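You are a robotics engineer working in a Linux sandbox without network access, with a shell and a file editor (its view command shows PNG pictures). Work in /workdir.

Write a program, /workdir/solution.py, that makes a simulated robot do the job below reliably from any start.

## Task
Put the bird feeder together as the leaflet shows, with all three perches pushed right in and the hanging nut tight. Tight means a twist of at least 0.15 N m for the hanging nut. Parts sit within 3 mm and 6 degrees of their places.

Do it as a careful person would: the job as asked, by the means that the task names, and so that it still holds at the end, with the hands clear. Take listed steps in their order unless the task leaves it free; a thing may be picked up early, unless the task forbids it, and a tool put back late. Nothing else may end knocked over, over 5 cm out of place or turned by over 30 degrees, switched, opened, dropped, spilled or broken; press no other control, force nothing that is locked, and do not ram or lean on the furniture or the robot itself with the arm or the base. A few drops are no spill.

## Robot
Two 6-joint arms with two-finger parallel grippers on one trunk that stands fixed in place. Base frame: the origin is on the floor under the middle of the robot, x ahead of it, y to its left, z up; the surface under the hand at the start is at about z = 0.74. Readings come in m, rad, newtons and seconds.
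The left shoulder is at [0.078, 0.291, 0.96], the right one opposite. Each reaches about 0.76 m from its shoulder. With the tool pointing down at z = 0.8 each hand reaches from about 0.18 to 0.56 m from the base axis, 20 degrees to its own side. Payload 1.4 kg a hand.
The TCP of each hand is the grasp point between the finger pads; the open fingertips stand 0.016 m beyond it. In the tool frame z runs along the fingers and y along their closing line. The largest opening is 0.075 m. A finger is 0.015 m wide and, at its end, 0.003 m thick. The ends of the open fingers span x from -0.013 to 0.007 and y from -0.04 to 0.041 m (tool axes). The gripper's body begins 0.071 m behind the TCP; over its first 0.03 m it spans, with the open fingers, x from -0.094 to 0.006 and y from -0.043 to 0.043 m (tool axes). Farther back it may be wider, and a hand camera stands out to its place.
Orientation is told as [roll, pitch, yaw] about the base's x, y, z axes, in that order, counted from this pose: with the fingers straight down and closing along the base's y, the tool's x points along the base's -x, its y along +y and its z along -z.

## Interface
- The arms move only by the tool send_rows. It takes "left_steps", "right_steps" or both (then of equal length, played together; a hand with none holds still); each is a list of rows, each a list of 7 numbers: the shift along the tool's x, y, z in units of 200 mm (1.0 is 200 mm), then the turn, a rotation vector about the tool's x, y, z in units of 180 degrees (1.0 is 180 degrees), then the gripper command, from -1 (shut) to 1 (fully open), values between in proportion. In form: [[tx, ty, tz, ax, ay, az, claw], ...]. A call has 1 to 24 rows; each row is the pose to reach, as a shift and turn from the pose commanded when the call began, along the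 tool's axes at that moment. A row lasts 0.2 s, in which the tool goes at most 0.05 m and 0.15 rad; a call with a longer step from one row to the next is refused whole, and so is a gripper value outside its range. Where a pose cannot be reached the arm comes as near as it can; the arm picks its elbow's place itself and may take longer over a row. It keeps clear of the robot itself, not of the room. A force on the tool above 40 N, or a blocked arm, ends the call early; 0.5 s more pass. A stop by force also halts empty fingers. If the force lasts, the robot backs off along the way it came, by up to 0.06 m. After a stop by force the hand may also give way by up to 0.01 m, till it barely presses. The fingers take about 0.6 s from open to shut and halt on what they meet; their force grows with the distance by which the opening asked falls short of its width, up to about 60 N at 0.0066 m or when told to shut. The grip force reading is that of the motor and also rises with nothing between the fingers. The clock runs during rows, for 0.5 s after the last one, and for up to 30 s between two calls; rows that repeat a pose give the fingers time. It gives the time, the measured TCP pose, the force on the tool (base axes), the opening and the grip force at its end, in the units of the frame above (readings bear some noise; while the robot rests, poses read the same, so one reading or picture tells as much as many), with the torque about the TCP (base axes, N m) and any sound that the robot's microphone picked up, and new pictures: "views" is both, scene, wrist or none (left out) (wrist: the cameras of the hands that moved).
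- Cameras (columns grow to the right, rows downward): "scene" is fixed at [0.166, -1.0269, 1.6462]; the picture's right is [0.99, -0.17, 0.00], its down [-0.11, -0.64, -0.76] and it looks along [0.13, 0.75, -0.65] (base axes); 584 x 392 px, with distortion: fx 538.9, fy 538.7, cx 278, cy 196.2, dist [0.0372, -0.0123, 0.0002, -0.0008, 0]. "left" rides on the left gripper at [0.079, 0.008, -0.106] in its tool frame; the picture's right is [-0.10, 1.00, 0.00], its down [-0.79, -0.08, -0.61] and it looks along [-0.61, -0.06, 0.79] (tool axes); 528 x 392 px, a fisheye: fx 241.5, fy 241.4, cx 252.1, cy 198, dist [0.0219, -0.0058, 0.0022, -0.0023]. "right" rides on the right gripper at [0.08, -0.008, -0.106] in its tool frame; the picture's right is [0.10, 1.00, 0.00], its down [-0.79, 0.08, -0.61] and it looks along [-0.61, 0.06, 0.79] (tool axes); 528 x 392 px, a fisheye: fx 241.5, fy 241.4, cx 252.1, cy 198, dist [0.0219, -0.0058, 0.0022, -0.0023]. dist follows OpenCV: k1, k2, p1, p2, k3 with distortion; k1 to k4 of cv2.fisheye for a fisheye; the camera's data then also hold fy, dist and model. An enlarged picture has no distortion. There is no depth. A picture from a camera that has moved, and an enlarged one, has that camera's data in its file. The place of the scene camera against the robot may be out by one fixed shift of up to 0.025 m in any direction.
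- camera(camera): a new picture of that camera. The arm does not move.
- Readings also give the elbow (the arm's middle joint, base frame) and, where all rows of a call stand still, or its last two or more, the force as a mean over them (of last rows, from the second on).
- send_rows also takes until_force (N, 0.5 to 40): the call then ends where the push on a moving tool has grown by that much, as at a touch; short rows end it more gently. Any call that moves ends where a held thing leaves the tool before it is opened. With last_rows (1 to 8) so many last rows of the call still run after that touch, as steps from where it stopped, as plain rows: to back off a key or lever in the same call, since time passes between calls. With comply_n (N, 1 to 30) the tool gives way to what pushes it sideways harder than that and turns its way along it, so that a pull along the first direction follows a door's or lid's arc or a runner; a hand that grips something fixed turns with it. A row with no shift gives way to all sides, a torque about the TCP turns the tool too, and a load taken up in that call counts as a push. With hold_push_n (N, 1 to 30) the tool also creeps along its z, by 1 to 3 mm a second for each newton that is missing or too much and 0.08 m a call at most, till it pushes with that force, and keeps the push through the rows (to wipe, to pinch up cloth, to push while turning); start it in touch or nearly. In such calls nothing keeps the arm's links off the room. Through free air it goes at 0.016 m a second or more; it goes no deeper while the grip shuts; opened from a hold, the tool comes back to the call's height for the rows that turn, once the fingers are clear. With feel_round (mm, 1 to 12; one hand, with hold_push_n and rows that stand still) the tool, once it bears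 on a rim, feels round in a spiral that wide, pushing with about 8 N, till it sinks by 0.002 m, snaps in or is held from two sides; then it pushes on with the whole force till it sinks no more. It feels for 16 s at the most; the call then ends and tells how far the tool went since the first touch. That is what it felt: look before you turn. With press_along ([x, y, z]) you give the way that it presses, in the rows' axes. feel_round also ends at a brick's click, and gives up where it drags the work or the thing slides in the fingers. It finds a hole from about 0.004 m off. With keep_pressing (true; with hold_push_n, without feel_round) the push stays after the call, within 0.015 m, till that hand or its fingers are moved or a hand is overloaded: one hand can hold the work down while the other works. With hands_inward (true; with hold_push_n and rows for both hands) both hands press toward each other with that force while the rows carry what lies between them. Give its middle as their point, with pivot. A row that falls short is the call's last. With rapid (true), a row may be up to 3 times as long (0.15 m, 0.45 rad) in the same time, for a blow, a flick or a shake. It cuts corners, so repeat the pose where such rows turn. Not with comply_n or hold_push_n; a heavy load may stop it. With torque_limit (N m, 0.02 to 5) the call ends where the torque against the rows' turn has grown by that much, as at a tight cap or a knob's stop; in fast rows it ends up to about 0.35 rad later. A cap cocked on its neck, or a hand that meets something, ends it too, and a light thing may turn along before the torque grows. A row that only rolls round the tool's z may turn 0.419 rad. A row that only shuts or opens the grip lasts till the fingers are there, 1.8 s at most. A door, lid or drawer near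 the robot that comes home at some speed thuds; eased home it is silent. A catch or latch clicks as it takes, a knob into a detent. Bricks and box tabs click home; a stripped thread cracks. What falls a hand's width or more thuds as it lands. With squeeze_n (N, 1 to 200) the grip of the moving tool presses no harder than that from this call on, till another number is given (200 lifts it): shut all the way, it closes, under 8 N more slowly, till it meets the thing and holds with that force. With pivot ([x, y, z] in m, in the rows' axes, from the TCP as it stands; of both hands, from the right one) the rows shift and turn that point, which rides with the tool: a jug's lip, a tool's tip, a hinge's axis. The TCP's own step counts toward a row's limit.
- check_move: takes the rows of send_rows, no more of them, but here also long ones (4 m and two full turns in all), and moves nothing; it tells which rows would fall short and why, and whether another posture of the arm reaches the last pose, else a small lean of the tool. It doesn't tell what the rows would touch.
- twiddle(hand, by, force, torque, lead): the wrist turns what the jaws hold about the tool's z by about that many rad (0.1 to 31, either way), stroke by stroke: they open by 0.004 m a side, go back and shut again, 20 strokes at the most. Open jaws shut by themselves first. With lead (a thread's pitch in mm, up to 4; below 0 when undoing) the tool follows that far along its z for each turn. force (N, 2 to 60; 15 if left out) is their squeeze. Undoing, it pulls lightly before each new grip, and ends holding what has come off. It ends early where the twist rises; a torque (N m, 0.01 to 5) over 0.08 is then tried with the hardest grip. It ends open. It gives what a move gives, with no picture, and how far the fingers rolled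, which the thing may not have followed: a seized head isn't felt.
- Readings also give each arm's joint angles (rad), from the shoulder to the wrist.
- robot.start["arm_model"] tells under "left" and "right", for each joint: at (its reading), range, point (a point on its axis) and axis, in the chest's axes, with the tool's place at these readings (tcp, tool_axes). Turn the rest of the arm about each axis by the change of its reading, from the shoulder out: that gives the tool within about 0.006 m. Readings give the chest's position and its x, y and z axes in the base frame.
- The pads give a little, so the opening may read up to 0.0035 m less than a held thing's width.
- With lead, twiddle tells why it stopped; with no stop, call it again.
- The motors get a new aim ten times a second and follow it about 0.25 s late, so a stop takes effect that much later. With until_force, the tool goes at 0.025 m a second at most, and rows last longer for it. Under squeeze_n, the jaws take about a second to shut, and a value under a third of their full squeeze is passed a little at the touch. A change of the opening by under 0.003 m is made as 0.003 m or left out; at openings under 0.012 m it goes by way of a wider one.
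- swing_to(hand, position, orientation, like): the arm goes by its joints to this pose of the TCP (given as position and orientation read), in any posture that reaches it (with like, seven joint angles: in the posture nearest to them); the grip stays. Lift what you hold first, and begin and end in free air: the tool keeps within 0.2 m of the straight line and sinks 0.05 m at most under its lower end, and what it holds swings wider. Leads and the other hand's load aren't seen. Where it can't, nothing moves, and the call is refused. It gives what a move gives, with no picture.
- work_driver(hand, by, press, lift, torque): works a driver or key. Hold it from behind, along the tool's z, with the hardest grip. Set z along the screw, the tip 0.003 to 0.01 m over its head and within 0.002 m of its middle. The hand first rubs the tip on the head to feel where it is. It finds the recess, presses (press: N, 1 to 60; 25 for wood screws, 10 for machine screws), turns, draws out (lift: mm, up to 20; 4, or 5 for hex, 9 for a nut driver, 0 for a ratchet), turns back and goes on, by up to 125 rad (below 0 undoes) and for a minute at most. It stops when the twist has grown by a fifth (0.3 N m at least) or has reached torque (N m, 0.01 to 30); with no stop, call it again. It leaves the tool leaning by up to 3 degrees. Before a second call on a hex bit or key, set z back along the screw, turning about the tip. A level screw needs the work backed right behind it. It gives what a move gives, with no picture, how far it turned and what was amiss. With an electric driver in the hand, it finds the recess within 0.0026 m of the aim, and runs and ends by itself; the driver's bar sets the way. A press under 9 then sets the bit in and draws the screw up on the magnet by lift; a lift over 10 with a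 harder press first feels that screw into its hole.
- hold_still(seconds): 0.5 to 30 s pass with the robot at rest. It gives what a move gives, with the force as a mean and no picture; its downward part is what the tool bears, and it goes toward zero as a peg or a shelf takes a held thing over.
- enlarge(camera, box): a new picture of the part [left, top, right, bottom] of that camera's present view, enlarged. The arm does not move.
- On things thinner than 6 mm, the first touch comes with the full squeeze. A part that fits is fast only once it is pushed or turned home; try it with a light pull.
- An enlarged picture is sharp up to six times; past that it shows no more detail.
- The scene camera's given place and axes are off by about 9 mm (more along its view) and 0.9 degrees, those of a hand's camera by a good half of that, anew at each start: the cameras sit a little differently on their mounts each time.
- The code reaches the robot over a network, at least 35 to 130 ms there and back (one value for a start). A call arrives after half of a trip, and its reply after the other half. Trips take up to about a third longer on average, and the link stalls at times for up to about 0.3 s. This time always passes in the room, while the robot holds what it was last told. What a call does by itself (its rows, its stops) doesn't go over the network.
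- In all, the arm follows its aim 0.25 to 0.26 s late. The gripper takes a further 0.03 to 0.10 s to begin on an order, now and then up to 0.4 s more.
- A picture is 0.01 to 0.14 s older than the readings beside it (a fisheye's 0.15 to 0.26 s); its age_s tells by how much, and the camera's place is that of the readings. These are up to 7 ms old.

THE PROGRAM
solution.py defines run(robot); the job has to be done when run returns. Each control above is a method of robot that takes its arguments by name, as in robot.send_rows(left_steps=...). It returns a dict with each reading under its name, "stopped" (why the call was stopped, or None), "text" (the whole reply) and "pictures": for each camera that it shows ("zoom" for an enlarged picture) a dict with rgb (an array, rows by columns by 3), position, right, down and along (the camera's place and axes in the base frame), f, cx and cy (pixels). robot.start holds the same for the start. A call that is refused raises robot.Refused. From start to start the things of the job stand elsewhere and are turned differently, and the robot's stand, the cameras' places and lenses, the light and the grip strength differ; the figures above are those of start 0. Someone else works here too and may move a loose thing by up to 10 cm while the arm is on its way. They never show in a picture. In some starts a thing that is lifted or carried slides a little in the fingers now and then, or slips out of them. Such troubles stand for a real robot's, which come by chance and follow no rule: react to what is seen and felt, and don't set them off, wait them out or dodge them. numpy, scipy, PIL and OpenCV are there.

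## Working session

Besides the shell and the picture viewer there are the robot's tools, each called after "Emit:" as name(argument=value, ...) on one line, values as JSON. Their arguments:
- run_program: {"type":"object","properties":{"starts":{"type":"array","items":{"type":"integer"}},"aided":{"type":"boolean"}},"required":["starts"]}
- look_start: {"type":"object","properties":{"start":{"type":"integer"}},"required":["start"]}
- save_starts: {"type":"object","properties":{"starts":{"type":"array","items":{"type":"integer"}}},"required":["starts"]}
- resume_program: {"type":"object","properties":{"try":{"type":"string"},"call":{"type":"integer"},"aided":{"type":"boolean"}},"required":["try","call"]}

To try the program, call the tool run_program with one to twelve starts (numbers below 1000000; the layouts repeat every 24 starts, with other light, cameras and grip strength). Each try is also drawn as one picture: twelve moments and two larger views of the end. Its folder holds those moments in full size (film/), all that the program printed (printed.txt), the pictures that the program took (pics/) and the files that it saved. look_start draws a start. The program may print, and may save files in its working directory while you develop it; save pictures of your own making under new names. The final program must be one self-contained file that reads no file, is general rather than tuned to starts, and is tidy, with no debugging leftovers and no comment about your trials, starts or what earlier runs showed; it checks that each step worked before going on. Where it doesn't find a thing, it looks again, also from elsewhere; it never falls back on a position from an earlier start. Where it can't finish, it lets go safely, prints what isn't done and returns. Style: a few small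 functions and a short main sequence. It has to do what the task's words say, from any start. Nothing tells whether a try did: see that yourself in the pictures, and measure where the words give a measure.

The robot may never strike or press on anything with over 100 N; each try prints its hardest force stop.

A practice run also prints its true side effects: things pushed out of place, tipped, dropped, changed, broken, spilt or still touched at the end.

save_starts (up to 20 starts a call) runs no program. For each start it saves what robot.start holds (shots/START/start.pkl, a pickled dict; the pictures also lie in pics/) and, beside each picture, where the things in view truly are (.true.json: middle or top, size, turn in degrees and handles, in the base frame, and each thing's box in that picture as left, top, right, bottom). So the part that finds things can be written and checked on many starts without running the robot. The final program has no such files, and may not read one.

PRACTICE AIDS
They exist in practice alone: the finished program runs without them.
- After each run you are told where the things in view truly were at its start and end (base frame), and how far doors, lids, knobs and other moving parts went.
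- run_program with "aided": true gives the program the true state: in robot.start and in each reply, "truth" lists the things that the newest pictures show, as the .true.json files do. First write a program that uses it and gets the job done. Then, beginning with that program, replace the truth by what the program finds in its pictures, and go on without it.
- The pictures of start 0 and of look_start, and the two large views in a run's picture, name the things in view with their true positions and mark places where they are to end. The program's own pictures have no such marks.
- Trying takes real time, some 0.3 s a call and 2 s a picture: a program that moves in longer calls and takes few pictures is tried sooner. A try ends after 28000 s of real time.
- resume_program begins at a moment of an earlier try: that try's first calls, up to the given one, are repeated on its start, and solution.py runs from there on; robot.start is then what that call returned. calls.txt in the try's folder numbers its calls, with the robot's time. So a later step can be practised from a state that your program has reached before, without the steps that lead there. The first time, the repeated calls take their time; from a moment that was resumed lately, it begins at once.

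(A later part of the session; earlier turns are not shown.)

```bash
cd /workdir; ls; ls src dev; wc -l src/*.py; cat src/a_geometry.py
```

```text
__pycache__
build.py
dev
last.sh
mont.py
ov.py
pics
runs
shots
solution.py
src
start0
dev:
__pycache__
ed.py
fake.py
feeder.py
harness.py
kin.py
mot.py
plot.py
sfit.py
shapes.py
t_collar.py
t_fing.py
t_fric.py
t_fric2.py
vis.py

src:
a_geometry.py
b_belief.py
c_vision.py
d_arm.py
e_look.py
f_handle.py
g_perch.py
  261 src/a_geometry.py
  228 src/b_belief.py
  207 src/c_vision.py
  225 src/d_arm.py
  231 src/e_look.py
  189 src/f_handle.py
  111 src/g_perch.py
 1452 total
"""Puts the bird feeder together with two arms, guided by the cameras on the hands.

One Kalman filter holds the errors of both arms and cameras and the poses of all parts. It is fed by
fitting drawings of the parts to the edges in enlarged pictures. Grips and paths are planned on it.

Lengths are in metres, but in the drawings in millimetres. A pose is a 4x4 matrix, and most helpers
take stacks of poses too. A twist is a shift and a rotation vector, about the pose's own origin.
"""
import cv2
import numpy as np
from numpy import array, pi
from numpy.linalg import inv, solve
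from scipy.sparse.csgraph import dijkstra
from scipy.spatial import ConvexHull
from scipy.spatial.distance import cdist
from scipy.spatial.transform import Rotation

MM, DEG = 1e-3, pi / 180
X, Y, Z = np.eye(3)
SAME = np.eye(4)
BOARD = 0.749                                  # height of the board's top: the table plus its thickness
BOARD_SIZE = array([0.34, 0.84])
FINGERS_DOWN = np.diag([-1.0, 1, -1, 1])
OPEN = 0.075


class Trouble(Exception):
    """A step did not work out."""


# ---------------------------------------------------------------- geometry

def norm(v):
    return np.linalg.norm(v, axis=-1)


def unit(v):
    return v / (norm(v)[..., None] + 1e-12)


def wrap(angle, period=2 * pi):
    return (angle + period / 2) % period - period / 2


def rot(v):
    return Rotation.from_rotvec(np.reshape(v, (-1, 3))).as_matrix().reshape(np.shape(v) + (3,))


def frame(at=(0, 0, 0), turn=(0, 0, 0)):
    at, turn = np.broadcast_arrays(array(at, float), array(turn, float))
    pose = np.tile(SAME, at.shape[:-1] + (1, 1))
    pose[..., :3, :3], pose[..., :3, 3] = rot(np.array(turn)), at
    return pose


def shift(axis, length):
    return frame(at=np.multiply.outer(length, axis))


def spin(axis, angle):
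    return frame(turn=np.multiply.outer(angle, axis))


def chain(*stacks):
    """Every product of one pose from each stack."""
    result = SAME[None]
    for stack in stacks:
        result = (result[:, None] @ np.reshape(stack, (1, -1, 4, 4))).reshape(-1, 4, 4)
    return result


def apply(pose, points):
    return points @ np.swapaxes(pose[..., :3, :3], -1, -2) + (pose[:3, 3] if pose.ndim == 2 else pose[..., None, :3, 3])


def nudge(pose, twist):
    return frame(pose[:3, 3] + twist[..., :3], twist[..., 3:]) @ frame(-pose[:3, 3]) @ pose


def twist_between(start, end):
    turn = Rotation.from_matrix(end[..., :3, :3] @ np.swapaxes(start[..., :3, :3], -1, -2)).as_rotvec()
    return np.concatenate([end[..., :3, 3] - start[..., :3, 3], turn], -1)


def lever(offset):
    """Turns a twist about one point into the same twist about a point at this offset."""
    matrix = np.eye(6)
    matrix[:3, 3:] = np.cross(offset, np.eye(3))
    return matrix


def both(pose):
    """The pose's rotation, for both halves of a twist."""
    return np.kron(np.eye(2), pose[:3, :3])


def spread(*sigmas):
    """Covariance of a twist from six deviations in millimetres and degrees."""
    return np.diag((array(sigmas) * np.repeat([MM, DEG], 3)) ** 2)


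def angles(count):
    return np.arange(count) * 2 * pi / count


def along(first, last, count):
    return first + (last - first) * (np.arange(count)[:, None] + 0.5) / max(count, 1)


# ---------------------------------------------------------------- drawings

class Lathe:
    """A solid of revolution from its (radius, height) outline, drawn counter-clockwise."""

    def __init__(self, outline, pose=SAME):
        self.pose, self.back = pose, inv(pose)
        self.a = array(outline, float) * MM
        self.b = np.roll(self.a, -1, 0)
        self.normal = unit(self.b - self.a)[:, ::-1] * [1, -1]
        self.real = self.a[:, 0] + self.b[:, 0] > 0

    def edges(self, eye, step):
        """Points on rims and silhouettes, their tangents and outward directions, and which are sharp."""
        eye = apply(self.back, eye)
        bearing, found = np.arctan2(eye[1], eye[0]), []
        for a, b, n, before, real in zip(self.a, self.b, self.normal, np.roll(self.normal, 1, 0), self.real):
            if a[0] > 0:
                t = bearing + angles(int(np.clip(2 * pi * a[0] / step, 12, 120)))
                out, bisector = np.c_[np.cos(t), np.sin(t), 0 * t], unit(n + before)
                found.append((out * a[0] + Z * a[1], np.cross(Z, out), out * bisector[0] + Z * bisector[1],
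                              np.full(len(t), n @ before < 0.9)))
            cosine = (a[0] - n[1] * (eye[2] - a[1]) / n[0]) / (norm(eye[:2]) + 1e-9) if abs(n[0]) > 1e-3 else 2
            if real and abs(cosine) < 1:
                p = along(a, b, int(norm(b - a) / step + 0.6))
                for t in bearing + np.arccos(cosine) * array([1, -1]):
                    out, one = array([np.cos(t), np.sin(t), 0]), np.ones((len(p), 1))
                    found.append((p[:, :1] * out + p[:, 1:] * Z, one * (Z * n[0] - out * n[1]),
                                  one * (out * n[0] + Z * n[1]), np.ones(len(p), bool)))
        points, tangents, outward, sharp = map(np.concatenate, zip(*found))
        return apply(self.pose, points), tangents @ self.back[:3, :3], outward @ self.back[:3, :3], sharp

    def hit(self, eye, rays):
        """How far along each ray the solid is first met, in ray lengths."""
        p, d = apply(self.back, eye), rays @ self.pose[:3, :3]
        a, b, n = self.a[self.real], self.b[self.real], self.normal[self.real]
        nr, nz = n.T
        k, m = (a * n).sum(1) - nz * p[2], nz * d[:, 2:]
        dd, pd, pp = (d[:, :2] ** 2).sum(1)[:, None], (d[:, :2] @ p[:2])[:, None], p[:2] @ p[:2]
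        with np.errstate(all="ignore"):
            root = nr * np.sqrt(k * k * dd + 2 * k * m * pd + m * m * pp - nr * nr * (pp * dd - pd * pd))
            t = (np.stack([root, -root]) - nr * nr * pd - k * m) / (nr * nr * dd - m * m)
            r, z = np.sqrt(pp + 2 * t * pd + t * t * dd) - a[:, 0], p[2] + t * d[:, 2:] - a[:, 1]
            within = (z * nr >= r * nz) & (z * nr - r * nz <= norm(b - a)) & (abs(r * nr + z * nz) < 1e-6)
            return np.where(within & (t > 0), t, np.inf).min((0, 2))


class Hull:
    """A convex solid from its corners."""

    def __init__(self, corners, pose=SAME):
        corners = apply(pose, array(corners, float) * MM)
        hull = ConvexHull(corners)
        self.planes, normal = hull.equations, hull.equations[:, :3]
        self.lines = [(*corners[np.delete(face, k)], unit(normal[i] + normal[j]), normal[i] @ normal[j] < 0.85)
                      for i, face in enumerate(hull.simplices) for k, j in enumerate(hull.neighbors[i])
                      if j > i and normal[i] @ normal[j] < 0.9999]

    def edges(self, eye, step):
        found = []
        for a, b, outward, sharp in self.lines:
            p = along(a, b, int(norm(b - a) / step + 0.6))
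            one = np.ones((len(p), 1))
            found.append((p, one * unit(b - a), one * outward, np.full(len(p), sharp)))
        return tuple(map(np.concatenate, zip(*found)))

    def hit(self, eye, rays):
        slope = rays @ self.planes[:, :3].T
        with np.errstate(all="ignore"):
            t = -(self.planes[:, :3] @ eye + self.planes[:, 3]) / slope
        near, far = np.where(slope < 0, t, -np.inf).max(1), np.where(slope > 0, t, np.inf).min(1)
        return np.where((near < far) & (near > 0), near, np.inf)


def box(xs, ys, zs):
    return [(x, y, z) for x in xs for y in ys for z in zs]


def first_hit(solids, pose, eye, rays):
    eye, rays = apply(inv(pose), eye), rays @ pose[:3, :3]
    return np.min([solid.hit(eye, rays) for solid in solids], 0)


class Kind:
    """What is known of a part: its drawing, cylinders round it, how its colour stands out from grey,
    its pose at rest, the turn after which it repeats, and the height at which its drawing is cut off."""

    def __init__(self, name, solids, bulk, colour, rest=SAME, period=0.0, clear=False, cut=-1.0):
        self.name, self.solids, self.colour = name, solids, array(colour)
        self.rest, self.period, self.clear, self.cut = rest, period, clear, cut
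        self.bulk = [(c[3] if len(c) > 3 else SAME, *(array(c[:3]) * MM)) for c in bulk]
        self.skin = np.concatenate([cylinder_points(*cylinder) for cylinder in self.bulk])
        self.middle = (self.skin.min(0) + self.skin.max(0)) / 2 * Z
        self.radius = norm(self.skin - self.middle).max()


def cylinder_points(pose, radius, low, high):
    t = angles(int(radius / 0.003) + 4)
    heights = np.linspace(low, high, int((high - low) / 0.02) + 2)
    return apply(pose, array([(radius * np.cos(a), radius * np.sin(a), z) for a in t for z in heights]))


THIRDS = spin(Z, angles(3))
LYING = spin(Y, pi / 2)
FLOOR, ROD_TOP = 13.5 * MM, 182 * MM
SOCKETS, PORTS = (THIRDS @ shift(Z, height * MM) @ LYING for height in (24, 41))
EYE = shift(Z, 27.6 * MM) @ LYING

DISH = Kind("dish",
            [Lathe([(0, 0), (65.5, 0), (68.4, 24.2), (72.8, 24.2), (72.8, 24.3), (68.4, 24.3), (62.7, 13.5), (0, 13.5)]),
             Lathe([(0, 13.5), (3, 13.5), (3, 180.8), (1.8, 182), (0, 182)])]
            + [Hull(box((31, 43.7), (s * 3.6, s * 8.5), (13.5, 19.2)) + box((31, 43.7), (s * 5.5,), (20.8,)), third)
               for third in THIRDS for s in (1, -1)],
            [(73, 0, 22), (3, 22, 182)], (0, 1.12, 0.1), period=2 * pi / 3)
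CONE = Kind("cone", [Lathe([(3.6, 0), (19, 0), (19, 12), (6.5, 27), (3.6, 27)])],
            [(19, 0, 14), (13, 14, 27)], (0, -0.53, 2.27))
COLLAR = Kind("collar",
              [Lathe([(20.4, 0), (28, 0), (28, 50), (23.8, 50), (23.8, 57), (22.8, 59), (20.3, 59)])]
              + [Lathe([(0, 24), (7.9, 24), (7.9, 48), (5.5, 48), (4, 46.5), (4, 29), (0, 29)], s) for s in SOCKETS]
              + [Lathe([(0, 26), (7, 26), (7, 28.7), (5.5, 28.7), (5.5, 28.4), (0, 28.4)], port) for port in PORTS]
              + [Hull(box((25, 43.8), (-2.6, 2.6), (0, 20)), third) for third in THIRDS],
              [(28, 0, 50), (24, 50, 59)] + [(8, 27, 48, s) for s in SOCKETS], (0, 1.36, 0.06), period=2 * pi / 3)
PERCH = Kind("perch", [Lathe([(0, 0), (2.8, 0), (4, 1.2), (4, 18), (6, 18), (6, 72), (4, 74), (0, 74)])],
             [(6, 0, 74)], (0.8, -0.45, 0.69), shift(Z, 14 * MM) @ LYING @ shift(Z, -37 * MM), 2 * pi)
TUBE = Kind("tube", [Lathe([(24.4, 0), (27.3, 0), (27.3, 85), (24.4, 85)])], [(27.5, 0, 85)], (0, 0.19, -0.04),
            clear=True)
ROOF = Kind("roof", [Lathe([(3.4, 0), (55, 0), (55, 1.9), (28.8, 13), (12.6, 18), (12.6, 32.7), (3.4, 32.7)])],
            [(55, 0, 6), (42, 6, 13), (28, 13, 18), (13, 18, 33)], (0, -1.37, 1.41))
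NUT = Kind("nut",
           [Lathe([(3.2, 0), (12, 0), (12.9, 1), (12.9, 11), (12, 12), (8.85, 12), (8.85, 14), (7.1, 16), (3.2, 16)]),
            Lathe(np.c_[11.85 + 2.55 * np.cos(angles(16)), 2.55 * np.sin(angles(16))], EYE)],
           [(13, 0, 14), (14.5, -2.6, 2.6, EYE)], (0, -0.55, 1.34),
           shift(Z, 9 * MM) @ spin(Y, 110 * DEG) @ shift(Z, -21 * MM), 2 * pi)
ROD = Kind("rod", [Lathe([(0, -41), (2.95, -41), (2.95, -1), (1.9, 0), (0, 0)])], [(3, -40, 0)], (0, 0, 0), cut=-0.04)
TIPS = Kind("fingertips",
            [Hull(box((6, -6), (s * 37.5, s * 39.8), (16,)) + box((6,), (s * 37.5, s * 44.9), (-11.4,))
                  + box((-26.9,), (s * 37.5, s * 39.8), (-11.4,))) for s in (1, -1)],
            [(18, -46, 46, spin(X, pi / 2))], (-1, 0, 0), cut=-0.011)

# The hand, drawn a little too large for what it hides, and as spheres (x, y, z, radius) for what it may touch.
FINGER = [Hull(box((-10, 9), (-1, 4), (18,)) + box((-44, 9), (-1, 17), (-32,))),
          Hull(box((-44, 9), (0, 17), (-32,)) + box((-96, 9), (0, 31), (-58, -72)))]
FINGERS = {1: FINGER, -1: [Hull(box((-10, 9), (1, -4), (18,)) + box((-44, 9), (1, -17), (-32,))),
                           Hull(box((-44, 9), (0, -17), (-32,)) + box((-96, 9), (0, -31), (-58, -72)))]}
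PALM = [Hull(box((-96, 9), (-46, 46), (-68, -100))), Hull(box((-78, -10), (-34, 34), (-100, -210))),
        Hull(box((62, 106), (-24, 24), (-112, -134)))]
FINGER_BALLS = array([(-4, 2, 13, 3), (4, 2, 13, 3), (-7, 2, 3, 4), (3, 2, 3, 4), (-14, 4, -9, 6), (1, 4, -9, 6),
                      (-23, 6, -22, 9), (-2, 6, -22, 9), (-37, 10, -38, 12), (-5, 10, -38, 12), (-82, 14, -62, 13),
                      (-57, 14, -56, 15), (-32, 14, -56, 15), (-8, 14, -58, 15)]) * MM
PALM_BALLS = array([(x, y, -87, 18) for x in (-77, -44, -11) for y in (-27, 0, 27)]
                   + [(-44, 0, -125, 33), (-44, 0, -166, 42), (0, 0, -128, 8), (20, 0, -125, 8), (40, 0, -122, 8),
                      (58, 0, -119, 8), (85, 0, -114, 25)]) * MM
```

```bash
cd /workdir; cat src/b_belief.py src/c_vision.py
```

```text
# ---------------------------------------------------------------- what is believed

class Body:
    """Something with a pose, kept in its parent's frame, and with six errors in the filter."""
    size = 6

    def __init__(self, belief, parent=None, local=SAME):
        self.belief, self.parent, self.local = belief, parent, local
        self.errors = belief.add(self)

    @property
    def pose(self):
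        return self.local if self.parent is None else self.parent.pose @ self.local

    def jacobian(self):
        """The twist of this body for each error in the filter."""
        result = np.zeros((6, len(self.belief.cov)))
        result[:, self.errors] = np.eye(6)
        if self.parent is None:
            return result
        offset = self.pose[:3, 3] - self.parent.pose[:3, 3]
        return both(self.parent.pose) @ result + lever(offset) @ self.parent.jacobian()

    def seen_from(self, other):
        return self.jacobian() - lever(self.pose[:3, 3] - other.pose[:3, 3]) @ other.jacobian()

    def correct(self, change):
        self.local = nudge(self.local, change)

    def place(self, parent, local, doubt):
        """Forgets what was known, and takes this pose with this covariance."""
        self.parent, self.local = parent, local
        self.belief.cov[self.errors] = self.belief.cov[:, self.errors] = 0
        self.loosen(doubt)

    def loosen(self, doubt):
        self.belief.cov[self.errors, self.errors] += doubt

    def attach(self, parent):
        """Lets the body ride on another, or on nothing, from now on, from where it is."""
        change = np.eye(len(self.belief.cov))
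        change[self.errors] = both(parent.pose).T @ self.seen_from(parent) if parent else self.jacobian()
        self.belief.cov = change @ self.belief.cov @ change.T
        self.parent, self.local = parent, inv(parent.pose) @ self.pose if parent else self.pose


class Belief:
    """An extended Kalman filter over the errors of all bodies."""

    def __init__(self):
        self.bodies, self.cov = [], np.zeros((0, 0))

    def add(self, body):
        self.bodies.append(body)
        self.cov = np.pad(self.cov, (0, body.size))
        return slice(len(self.cov) - body.size, len(self.cov))

    def update(self, jacobian, doubt, twist, information):
        """Takes in a twist that was fitted under the prior `doubt`, with the information that the fit added."""
        cross = self.cov @ jacobian.T
        change = cross @ solve(doubt, twist)
        self.cov = self.cov - cross @ solve(np.eye(6) + information @ doubt, information) @ cross.T
        self.cov = (self.cov + self.cov.T) / 2 + np.diag((0.05 * change) ** 2)
        for body in self.bodies:
            body.correct(change[body.errors])


class Part(Body):
    def __init__(self, belief, kind, parent=None, local=SAME):
        super().__init__(belief, parent, local)
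        self.kind, self.known = kind, False

    @property
    def middle(self):
        return apply(self.pose, self.kind.middle)

    def rest(self, x, y, yaw, off):
        """Takes the part to rest on the board about here."""
        lean = 0.05 if self.kind.rest is SAME else 3
        height = {PERCH: 4, NUT: 1}.get(self.kind, 0.1)
        self.place(None, frame((x, y, BOARD), Z * yaw) @ self.kind.rest,
                   spread(off, off, height, lean, lean, 10 if self.kind.period else 0.1))
        self.known = True

    def rest_again(self, off):
        """Takes the part to rest on the board below where it was last believed."""
        self.rest(*spot_of(self.pose, self.kind), off)

    def rides_on(self, body):
        return self is body or self.parent is body or isinstance(self.parent, Part) and self.parent.rides_on(body)


def spot_of(pose, kind):
    """The x, y and yaw of a part that rests on the board."""
    upright = pose @ inv(kind.rest)
    return array([*upright[:2, 3], np.arctan2(upright[1, 0], upright[0, 0])])


def turned(axis, start, end):
    return np.arctan2(np.cross(start, end) @ axis, (start * end).sum(-1) - (start @ axis) * (end @ axis))


class Linkage:
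    """The six joints of an arm as the robot itself reckons them."""

    def __init__(self, start, side):
        model, real = start["arm_model"][side], [0, 1, 3, 4, 5, 6]
        chest, origin = array(start["chest axes"]), array(start["chest position"])
        self.zero, self.limits = array(model["at"])[real], array(model["range"])[real]
        self.points, self.axes = array(model["point"])[real] @ chest + origin, unit(array(model["axis"])[real] @ chest)
        self.tool = frame(array(model["tcp"]) @ chest + origin,
                          Rotation.from_matrix((array(model["tool_axes"]) @ chest).T).as_rotvec())
        to_wrist = np.linalg.lstsq(np.c_[self.axes[4], -self.axes[5]], self.points[5] - self.points[4], rcond=None)[0]
        self.wrist = self.points[4] + to_wrist[0] * self.axes[4]
        self.ahead = np.cross(self.axes[1], Z)

    def links(self, joints):
        """How far each link has moved from where it was at the zero readings."""
        moves = frame(self.points, self.axes * (joints - self.zero)[..., None]) @ frame(-self.points)
        for k in range(1, 6):
            moves[..., k, :, :] = moves[..., k - 1, :, :] @ moves[..., k, :, :]
        return moves

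    def forward(self, joints):
        return self.links(joints)[..., 5, :, :] @ self.tool

    def inverse(self, pose):
        """The joint angles, elbow up, for a pose of the tool; not a number where it is too far."""
        move, across = pose @ inv(self.tool), self.axes[1]
        wrist = move[..., :3, :3] @ self.wrist + move[..., :3, 3]
        swing = turned(Z, self.ahead, wrist - self.points[0])
        rest = rot(np.multiply.outer(-swing, Z)) @ move[..., :3, :3]
        pointing = rest @ self.axes[5]
        pitch = turned(across, np.cross(across, self.axes[5]), np.cross(across, pointing))
        rest = rot(np.multiply.outer(-pitch, across)) @ rest
        bend = turned(self.axes[4], self.axes[5], rest @ self.axes[5])
        rest = rot(np.multiply.outer(-bend, self.axes[4])) @ rest
        roll = turned(self.axes[5], across, rest @ across)
        shoulder, elbow, knuckle, hand = (complex((p - self.points[0]) @ self.ahead, p[2])
                                          for p in (*self.points[1:4], self.wrist))
        goal = norm((wrist - self.points[0])[..., :2]) + 1j * wrist[..., 2] - (hand - knuckle) * np.exp(-1j * pitch)
        a, b, c = abs(elbow - shoulder), abs(knuckle - elbow), abs(goal - shoulder)
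        with np.errstate(invalid="ignore"):
            upper = (goal - shoulder) / c * a * np.exp(1j * np.arccos((a * a + c * c - b * b) / (2 * a * c)))
            lift = -np.angle(upper / (elbow - shoulder))
            fold = -np.angle((goal - shoulder - upper) / (knuckle - elbow)) - lift
            joints = self.zero + np.stack([swing * self.axes[0, 2], lift, fold, pitch - lift - fold, bend, roll], -1)
            return self.limits.mean(1) + wrap(joints - self.limits.mean(1))

    def screws(self, joints, point):
        """The twist at this point of the tool for a turn of each joint."""
        moves = self.links(joints)
        axes = (moves[..., :3, :3] @ self.axes[..., None])[..., 0]
        through = (moves[..., :3, :3] @ self.points[..., None])[..., 0] + moves[..., :3, 3]
        point = moves[..., 5, :3, :3] @ apply(self.tool, point) + moves[..., 5, :3, 3]
        return np.concatenate([np.cross(axes, point[..., None, :] - through), axes], -1)


class Hand(Body):
    """Where a hand truly is. Its errors: shift of the base, joint offsets, sag, and play that changes with moves."""
    size = 21
    OFFSETS, SAG, PLAY = slice(3, 9), slice(9, 15), slice(15, 21)
    PLAY_SIZE = array([0.08, 0.08, 0.08, 0.15, 0.15, 0.2]) * DEG
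    WEIGHT_AT = array([-0.044, 0, -0.11])

    def __init__(self, belief, start, side):
        super().__init__(belief)
        self.side, self.linkage = side, Linkage(start, side)
        self.joints, self.gap = self.linkage.zero, OPEN
        self.values = np.zeros(self.size)
        self.values[self.SAG] = array([0, 0, 0, 3.5, 4, 0]) * DEG
        self.loosen(np.diag(np.r_[0.01, 0.008, 0.008, array([0.7, 0.7, 0.7, 3.5, 1.2, 3, 0, 2, 2, 2, 2, 1]) * DEG,
                                  self.PLAY_SIZE] ** 2))
        self.camera, self.tips = Body(belief), Part(belief, TIPS, self)
        self.lens = Picture(start["pictures"][side])
        self.mount = inv(tool_pose(start, side)) @ self.lens.read_pose
        self.camera.place(self, self.mount, both(self.mount) @ spread(3, 3, 5, 0.5, 0.5, 0.5) @ both(self.mount).T)

    def load(self, joints):
        return -self.linkage.screws(joints, self.WEIGHT_AT)[..., 2]

    def bias(self, joints):
        return self.values[self.OFFSETS] + self.values[self.PLAY] + self.values[self.SAG] * self.load(joints)

    def pose_at(self, joints):
        return frame(self.values[:3]) @ self.linkage.forward(joints + self.bias(joints))

    def joints_for(self, pose):
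        """The readings at which the hand truly is at this pose."""
        true = self.linkage.inverse(frame(-self.values[:3]) @ pose)
        return true - self.bias(np.nan_to_num(true) - self.values[self.OFFSETS])

    @property
    def pose(self):
        return self.local

    def jacobian(self):
        screws = self.linkage.screws(self.joints + self.bias(self.joints), np.zeros(3)).T
        result = np.zeros((6, len(self.belief.cov)))
        result[:, self.errors] = np.c_[np.eye(6)[:, :3], screws, screws * self.load(self.joints), screws]
        return result

    def correct(self, change):
        self.values = self.values + change
        self.local = self.pose_at(self.joints)

    def read(self, pose):
        """Takes a new reading of the tool's pose; the play is forgotten as far as the arm has moved."""
        joints = self.linkage.inverse(pose)
        if np.isfinite(joints).all():
            play = np.arange(len(self.belief.cov))[self.errors][self.PLAY]
            kept = np.exp(-abs(joints - self.joints).max() / 0.3)
            self.belief.cov[play] *= kept
            self.belief.cov[:, play] *= kept
            self.belief.cov[play, play] += (1 - kept ** 2) * self.PLAY_SIZE ** 2
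            self.values[self.PLAY] *= kept
            self.joints = joints
        self.local = self.pose_at(self.joints)

    def solids(self):
        return [(FINGERS[s], self.pose @ shift(Y, s * self.gap / 2)) for s in (1, -1)] + [(PALM, self.pose)]


def tool_pose(readings, side):
    turn = Rotation.from_euler("xyz", readings[side + "_orientation"]).as_rotvec()
    return frame(readings[side + "_position"], turn) @ FINGERS_DOWN


# ---------------------------------------------------------------- seeing

class Picture:
    """A picture with its lens, and the camera's pose as the robot reads it."""

    def __init__(self, data):
        self.rgb, self.bend = data["rgb"], data["dist"] if data.get("model") == "fisheye" else None
        self.focal, self.centre = array([data["f"], data.get("fy", data["f"])]), array([data["cx"], data["cy"]]) - 0.5
        self.size = array(self.rgb.shape[1::-1])
        axes = Rotation.from_matrix(array([data["right"], data["down"], data["along"]]).T)
        self.read_pose = frame(data["position"], axes.as_rotvec())

    def pixels(self, points):
        """Where points in the camera's frame show."""
        if self.bend is None:
            return points[..., :2] / np.maximum(points[..., 2:], 1e-4) * self.focal + self.centre
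        angle = np.arctan2(norm(points[..., :2]), points[..., 2])[..., None]
        return unit(points[..., :2]) * angle * np.polyval([*self.bend[::-1], 1], angle ** 2) * self.focal + self.centre

    def shows(self, points):
        pixels = self.pixels(points)
        return ((pixels > 3) & (pixels < self.size - 4)).all(-1) & (unit(points)[..., 2] > 0.45)


def sample(image, pixels):
    return cv2.remap(image, pixels.astype(np.float32), None, cv2.INTER_LINEAR, borderMode=cv2.BORDER_REPLICATE)


def features(rgb):
    """Log brightness and two log colour ratios."""
    r, g, b = cv2.split(np.log(cv2.GaussianBlur(rgb.astype(np.float32), (0, 0), 0.8) + 12))
    return np.dstack([(r + g + b) / 3, 2.5 * (g - r), r + g - 2 * b])


class Crop:
    """The surroundings of a part in a picture, as a camera turned toward the part would see them."""

    def __init__(self, picture, kind, pose, margin):
        sight = apply(pose, kind.middle)
        self.turn = Rotation.align_vectors(Z, unit(sight))[0].as_matrix()
        reach = min(kind.radius / norm(sight), 0.9)
        native = picture.focal[0] / unit(sight)[2]
        self.focal = min(native, (80 if kind.clear else 200) / reach)
        self.size, self.half = reach * self.focal, int(min((reach + margin / norm(sight)) * self.focal, 320))
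        rows, columns = np.mgrid[-self.half:self.half + 1, -self.half:self.half + 1] / self.focal
        smooth = cv2.GaussianBlur(picture.rgb.astype(np.float32), (0, 0), 0.4 * native / self.focal - 0.2)
        self.rgb = sample(smooth, picture.pixels(np.dstack([columns, rows, 1 + 0 * rows]) @ self.turn))
        self.picture, self.features = picture, features(self.rgb)

    def pixels(self, points):
        points = points @ self.turn.T
        return points[..., :2] / np.maximum(points[..., 2:], 1e-4) * self.focal + self.half

    def shows(self, points):
        return self.picture.shows(points) & (abs(self.pixels(points) - self.half) < self.half - 2).all(-1)

    def rates(self, pose, points):
        """How the pixels of a part's points move with each twist of the part."""
        points = apply(pose, points)
        rates = np.stack([self.pixels(points + axis * 1e-6) - self.pixels(points) for axis in (X, Y, Z)], -1) / 1e-6
        return np.concatenate([rates, np.cross((points - pose[:3, 3])[:, None], rates)], -1)

    def slopes(self, colour, scale):
        """Per pixel of the shrunk crop: the direction of any edge, and the way in which this colour fades."""
        small = cv2.resize(self.features, None, fx=scale, fy=scale, interpolation=cv2.INTER_AREA)
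        gx, gy = (cv2.Sobel(small, -1, *order, scale=1 / 8) for order in ((1, 0), (0, 1)))
        floor = 0.01 + 0.025 * norm(colour)
        power = (gx ** 2 + gy ** 2).sum(-1) + floor ** 2
        cx, cy = gx @ unit(colour), gy @ unit(colour)
        fade = np.sqrt(cx ** 2 + cy ** 2 + (2 * floor) ** 2)
        maps = [(gx ** 2 - gy ** 2).sum(-1) / power, 2 * (gx * gy).sum(-1) / power, -cx / fade, -cy / fade]
        return cv2.GaussianBlur(np.dstack(maps).astype(np.float32), (0, 0), 0.8)


class Edges:
    """The edges of a part that a crop should show, in the part's frame. Poses are in the camera's frame."""

    def __init__(self, crop, kind, pose, blockers, spacing):
        eye = inv(pose)[:3, 3]
        step = max(norm(eye - kind.middle) / crop.focal * spacing, 0.6 * MM)
        points, tangents, outward, sharp = map(np.concatenate, zip(*[s.edges(eye, step) for s in kind.solids]))
        open_view = kind.clear | (first_hit(kind.solids, SAME, eye, points + outward * 0.12 * MM - eye) > 0.9995)
        points, tangents, sharp = points[open_view], tangents[open_view], sharp[open_view]
        sideways = unit(np.cross(points - eye, tangents))
        free = [np.isinf(first_hit(kind.solids, SAME, eye, points + s * sideways * 0.35 * MM - eye)) for s in (1, -1)]
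        side = free[0].astype(int) - free[1]
        keep = (sharp & kind.colour.any() | (side != 0)) & (points[:, 2] > kind.cut)
        keep &= norm(np.cross(unit(points - eye), tangents)) > 0.15
        rays, whole = apply(pose, points), max(keep.sum(), 1)
        keep &= crop.shows(rays)
        for solids, at in blockers:
            keep &= first_hit(solids, at, np.zeros(3), rays) > 1
        self.crop, self.enough = crop, keep.sum() > max(15, 0.12 * whole)
        self.points, self.outline = points[keep], (side[keep] != 0) & kind.colour.any()
        self.tangents = tangents[keep] * np.where(side[keep] < 0, -1, 1)[:, None]

    def project(self, pose):
        """The edges' pixels, and their normals in the crop, outward on the outline."""
        pixels = self.crop.pixels(apply(pose, self.points))
        ahead = unit(self.crop.pixels(apply(pose, self.points + self.tangents * 1e-4)) - pixels)
        return pixels, ahead[:, ::-1] * [-1, 1]

    def template(self, pose):
        """The edges' pixels, and the weights with which a crop's slopes there add up to a score."""
        pixels, normals = self.project(pose)
        nx, ny = normals.T
        weights = np.c_[nx * nx - ny * ny, 2 * nx * ny, normals * self.outline[:, None]]
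        return pixels, (weights / (len(pixels) + self.outline.sum() + 10)).astype(np.float32)

    def match(self, pose, reach, colour):
        """The likeliest step in the crop across each edge: its pixel, the normal, and a weight."""
        pixels, normals = self.project(pose)
        offsets = np.arange(-reach - 2, reach + 2.1, 0.5)
        line = pixels[:, None] + normals[:, None] * offsets[:, None]
        profile = sum(sample(self.crop.features, line + normals[:, None, ::-1] * [k, -k]) for k in (-1.5, 0, 1.5)) / 3
        slope, offsets = (profile[:, 4:] - profile[:, :-4]) / 2, offsets[3:-3]
        fading = -slope @ unit(colour)
        tinted = np.hypot(slope[..., 0] / 2, np.where(fading > 0, fading, fading / 2)) * np.where(fading > 0, 1, 0.6)
        strength = np.where(self.outline[:, None], tinted, norm(slope))
        before, here, after = strength[:, :-2], strength[:, 1:-1], strength[:, 2:]
        score = ((here > before) & (here >= after)) * here / (here + 0.06) * np.exp(-(offsets / reach) ** 2)
        best = np.arange(len(pixels)), score.argmax(1)
        before, here, after = before[best], here[best], after[best]
        found = offsets[best[1]] + np.clip((after - before) / (4 * here - 2 * (before + after) + 1e-9), -1, 1) / 2
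        faint = np.clip(0.05 * norm(colour), 0.01, 0.02)
        return pixels + normals * found[:, None], normals, (score[best] > 0) * here ** 2 / (here ** 2 + faint ** 2)


def scan(crop, kind, poses, doubt, blockers):
    """Slides the edges of each pose over the crop; gives the index of the best, it shifted, and the doubt left."""
    rates, scale = crop.rates(poses[0], kind.middle[None])[0], min(1, 45 / crop.size)
    scatter = rates @ doubt @ rates.T + np.eye(2) * (2 / scale) ** 2
    gain = doubt @ rates.T @ inv(scatter)
    reach = int(min(3 * np.sqrt(scatter.trace()) * scale, 70))
    maps = np.pad(crop.slopes(kind.colour, scale), ((reach, reach + 1), (reach, reach + 1), (0, 0)))
    moves = np.dstack(np.meshgrid(*[np.arange(-reach, reach + 1) / scale] * 2))
    scores = np.tile(-0.004 * (moves @ inv(scatter) * moves).sum(-1), (len(poses), 1, 1))
    for pose, score in zip(poses, scores):
        for pixel, weights in zip(*Edges(crop, kind, pose, blockers, 3 / scale).template(pose)):
            u, v = ((pixel + 0.5) * scale).astype(int)
            score += maps[v:v + 2 * reach + 1, u:u + 2 * reach + 1] @ weights
    best, v, u = np.unravel_index(scores.argmax(), scores.shape)
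    return best, nudge(poses[best], gain @ moves[v, u]), doubt - gain @ rates @ doubt


def sift(crop, kind, pose, doubt, blockers):
    """Tries many poses round this one, keeps to the best of them, and narrows down."""
    dice = np.random.default_rng(0)
    for size in (40, 70, 120):
        scale = min(1, size / crop.size)
        maps, edges = crop.slopes(kind.colour, scale), Edges(crop, kind, pose, blockers, 3 / scale)
        for _ in range(3 * edges.enough):
            twists = dice.multivariate_normal(np.zeros(6), doubt, 250, check_valid="ignore", method="eigh")
            pixels = crop.pixels(apply(nudge(pose, twists), edges.points))
            scores = (sample(maps, (pixels + 0.5) * scale - 0.5) * edges.template(pose)[1]).sum((1, 2))
            elite = twists[np.argsort(-scores)[:20]]
            pose, doubt = nudge(pose, elite.mean(0)), np.cov(elite.T) + 0.2 * doubt
    return pose


def fit(crop, kind, pose, prior, doubt, blockers):
    """Pulls a pose onto the crop's edges; gives it, the information gained, and the share of edges that agree."""
    trust = inv(doubt)
    for reach in (5, 4, 3, 2):
        edges = Edges(crop, kind, pose, blockers, 5)
        if not edges.enough:
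            return pose, 0 * trust, 0.0
        found, normals, weights = edges.match(pose, reach, kind.colour)
        for width in np.maximum(reach * array([0.4, 0.25, 0.2, 0.2]), 0.5):
            misses = ((crop.pixels(apply(pose, edges.points)) - found) * normals).sum(1)
            rates = (crop.rates(pose, edges.points) * normals[..., None]).sum(1)
            pull = rates.T * 0.1 * weights / (width ** 2 + misses ** 2)
            pose = nudge(pose, -solve(pull @ rates + trust, pull @ misses + trust @ twist_between(prior, pose)))
    return pose, pull @ rates, np.average((abs(misses) < 1.2) * weights, weights=0.3 + edges.outline)


GRID = np.dstack(np.meshgrid(np.arange(0.16, 0.78, 0.0025), np.arange(-0.6, 0.6, 0.0025), indexing="ij"))


def from_above(picture, camera, height, blockers):
    """The colour at each place of the grid at this height, the board's grey taken off; 9 where it doesn't show."""
    points = apply(inv(camera), np.dstack([GRID, np.full(GRID.shape[:2], BOARD + height)]))
    coarse = points[1::3, 1::3]
    hidden = np.any([first_hit(*blocker, np.zeros(3), coarse.reshape(-1, 3)) < 2 for blocker in blockers], 0)
    hidden = cv2.dilate(hidden.reshape(coarse.shape[:2]).astype(np.uint8), np.ones((2, 2)))
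    shown = picture.shows(points) & (cv2.resize(hidden, GRID.shape[1::-1]) == 0)
    colour = sample(features(picture.rgb), picture.pixels(points))[..., 1:]
    greyish = shown & (norm(colour) < 0.35) & (abs(GRID - (0.42, 0)) < (0.16, 0.4)).all(-1)
    return np.where(shown[..., None], colour - (np.median(colour[greyish], 0) if greyish.any() else 0), 9)


def colour_spots(colour, kind):
    """For each place of the grid, how much it looks like this part with grey board round it."""
    tint, strength = kind.colour[1:], norm(kind.colour[1:])
    share = colour @ tint / strength ** 2
    astray = colour @ (tint[::-1] * [1, -1]) / strength / (0.04 + 0.08 * strength)
    alike = np.exp(-(np.log(np.maximum(share, 1e-3)) / 0.5) ** 2 / 2 - astray ** 2 / 2).astype(np.float32)
    grey = ((norm(colour) < min(0.25, 0.6 * strength)) + 0.5 * (colour[..., 0] == 9)).astype(np.float32)
    inner = min(kind.bulk[0][1], 0.045) / 0.0025
    outer = (kind.bulk[0][1] if kind is DISH else kind.radius) / 0.0025 + 3
    distance = np.hypot(*np.mgrid[-40:41, -40:41])
    ring = ((distance > outer) & (distance < outer + 4)).astype(np.float32)
    length = 2.5 if kind is PERCH else 1
    body = cv2.GaussianBlur(alike, (0, 0), 0.6 * inner * length)
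    return body * length ** 0.7 * cv2.filter2D(grey, -1, ring / ring.sum()) ** (1 if kind is DISH else 2)
```

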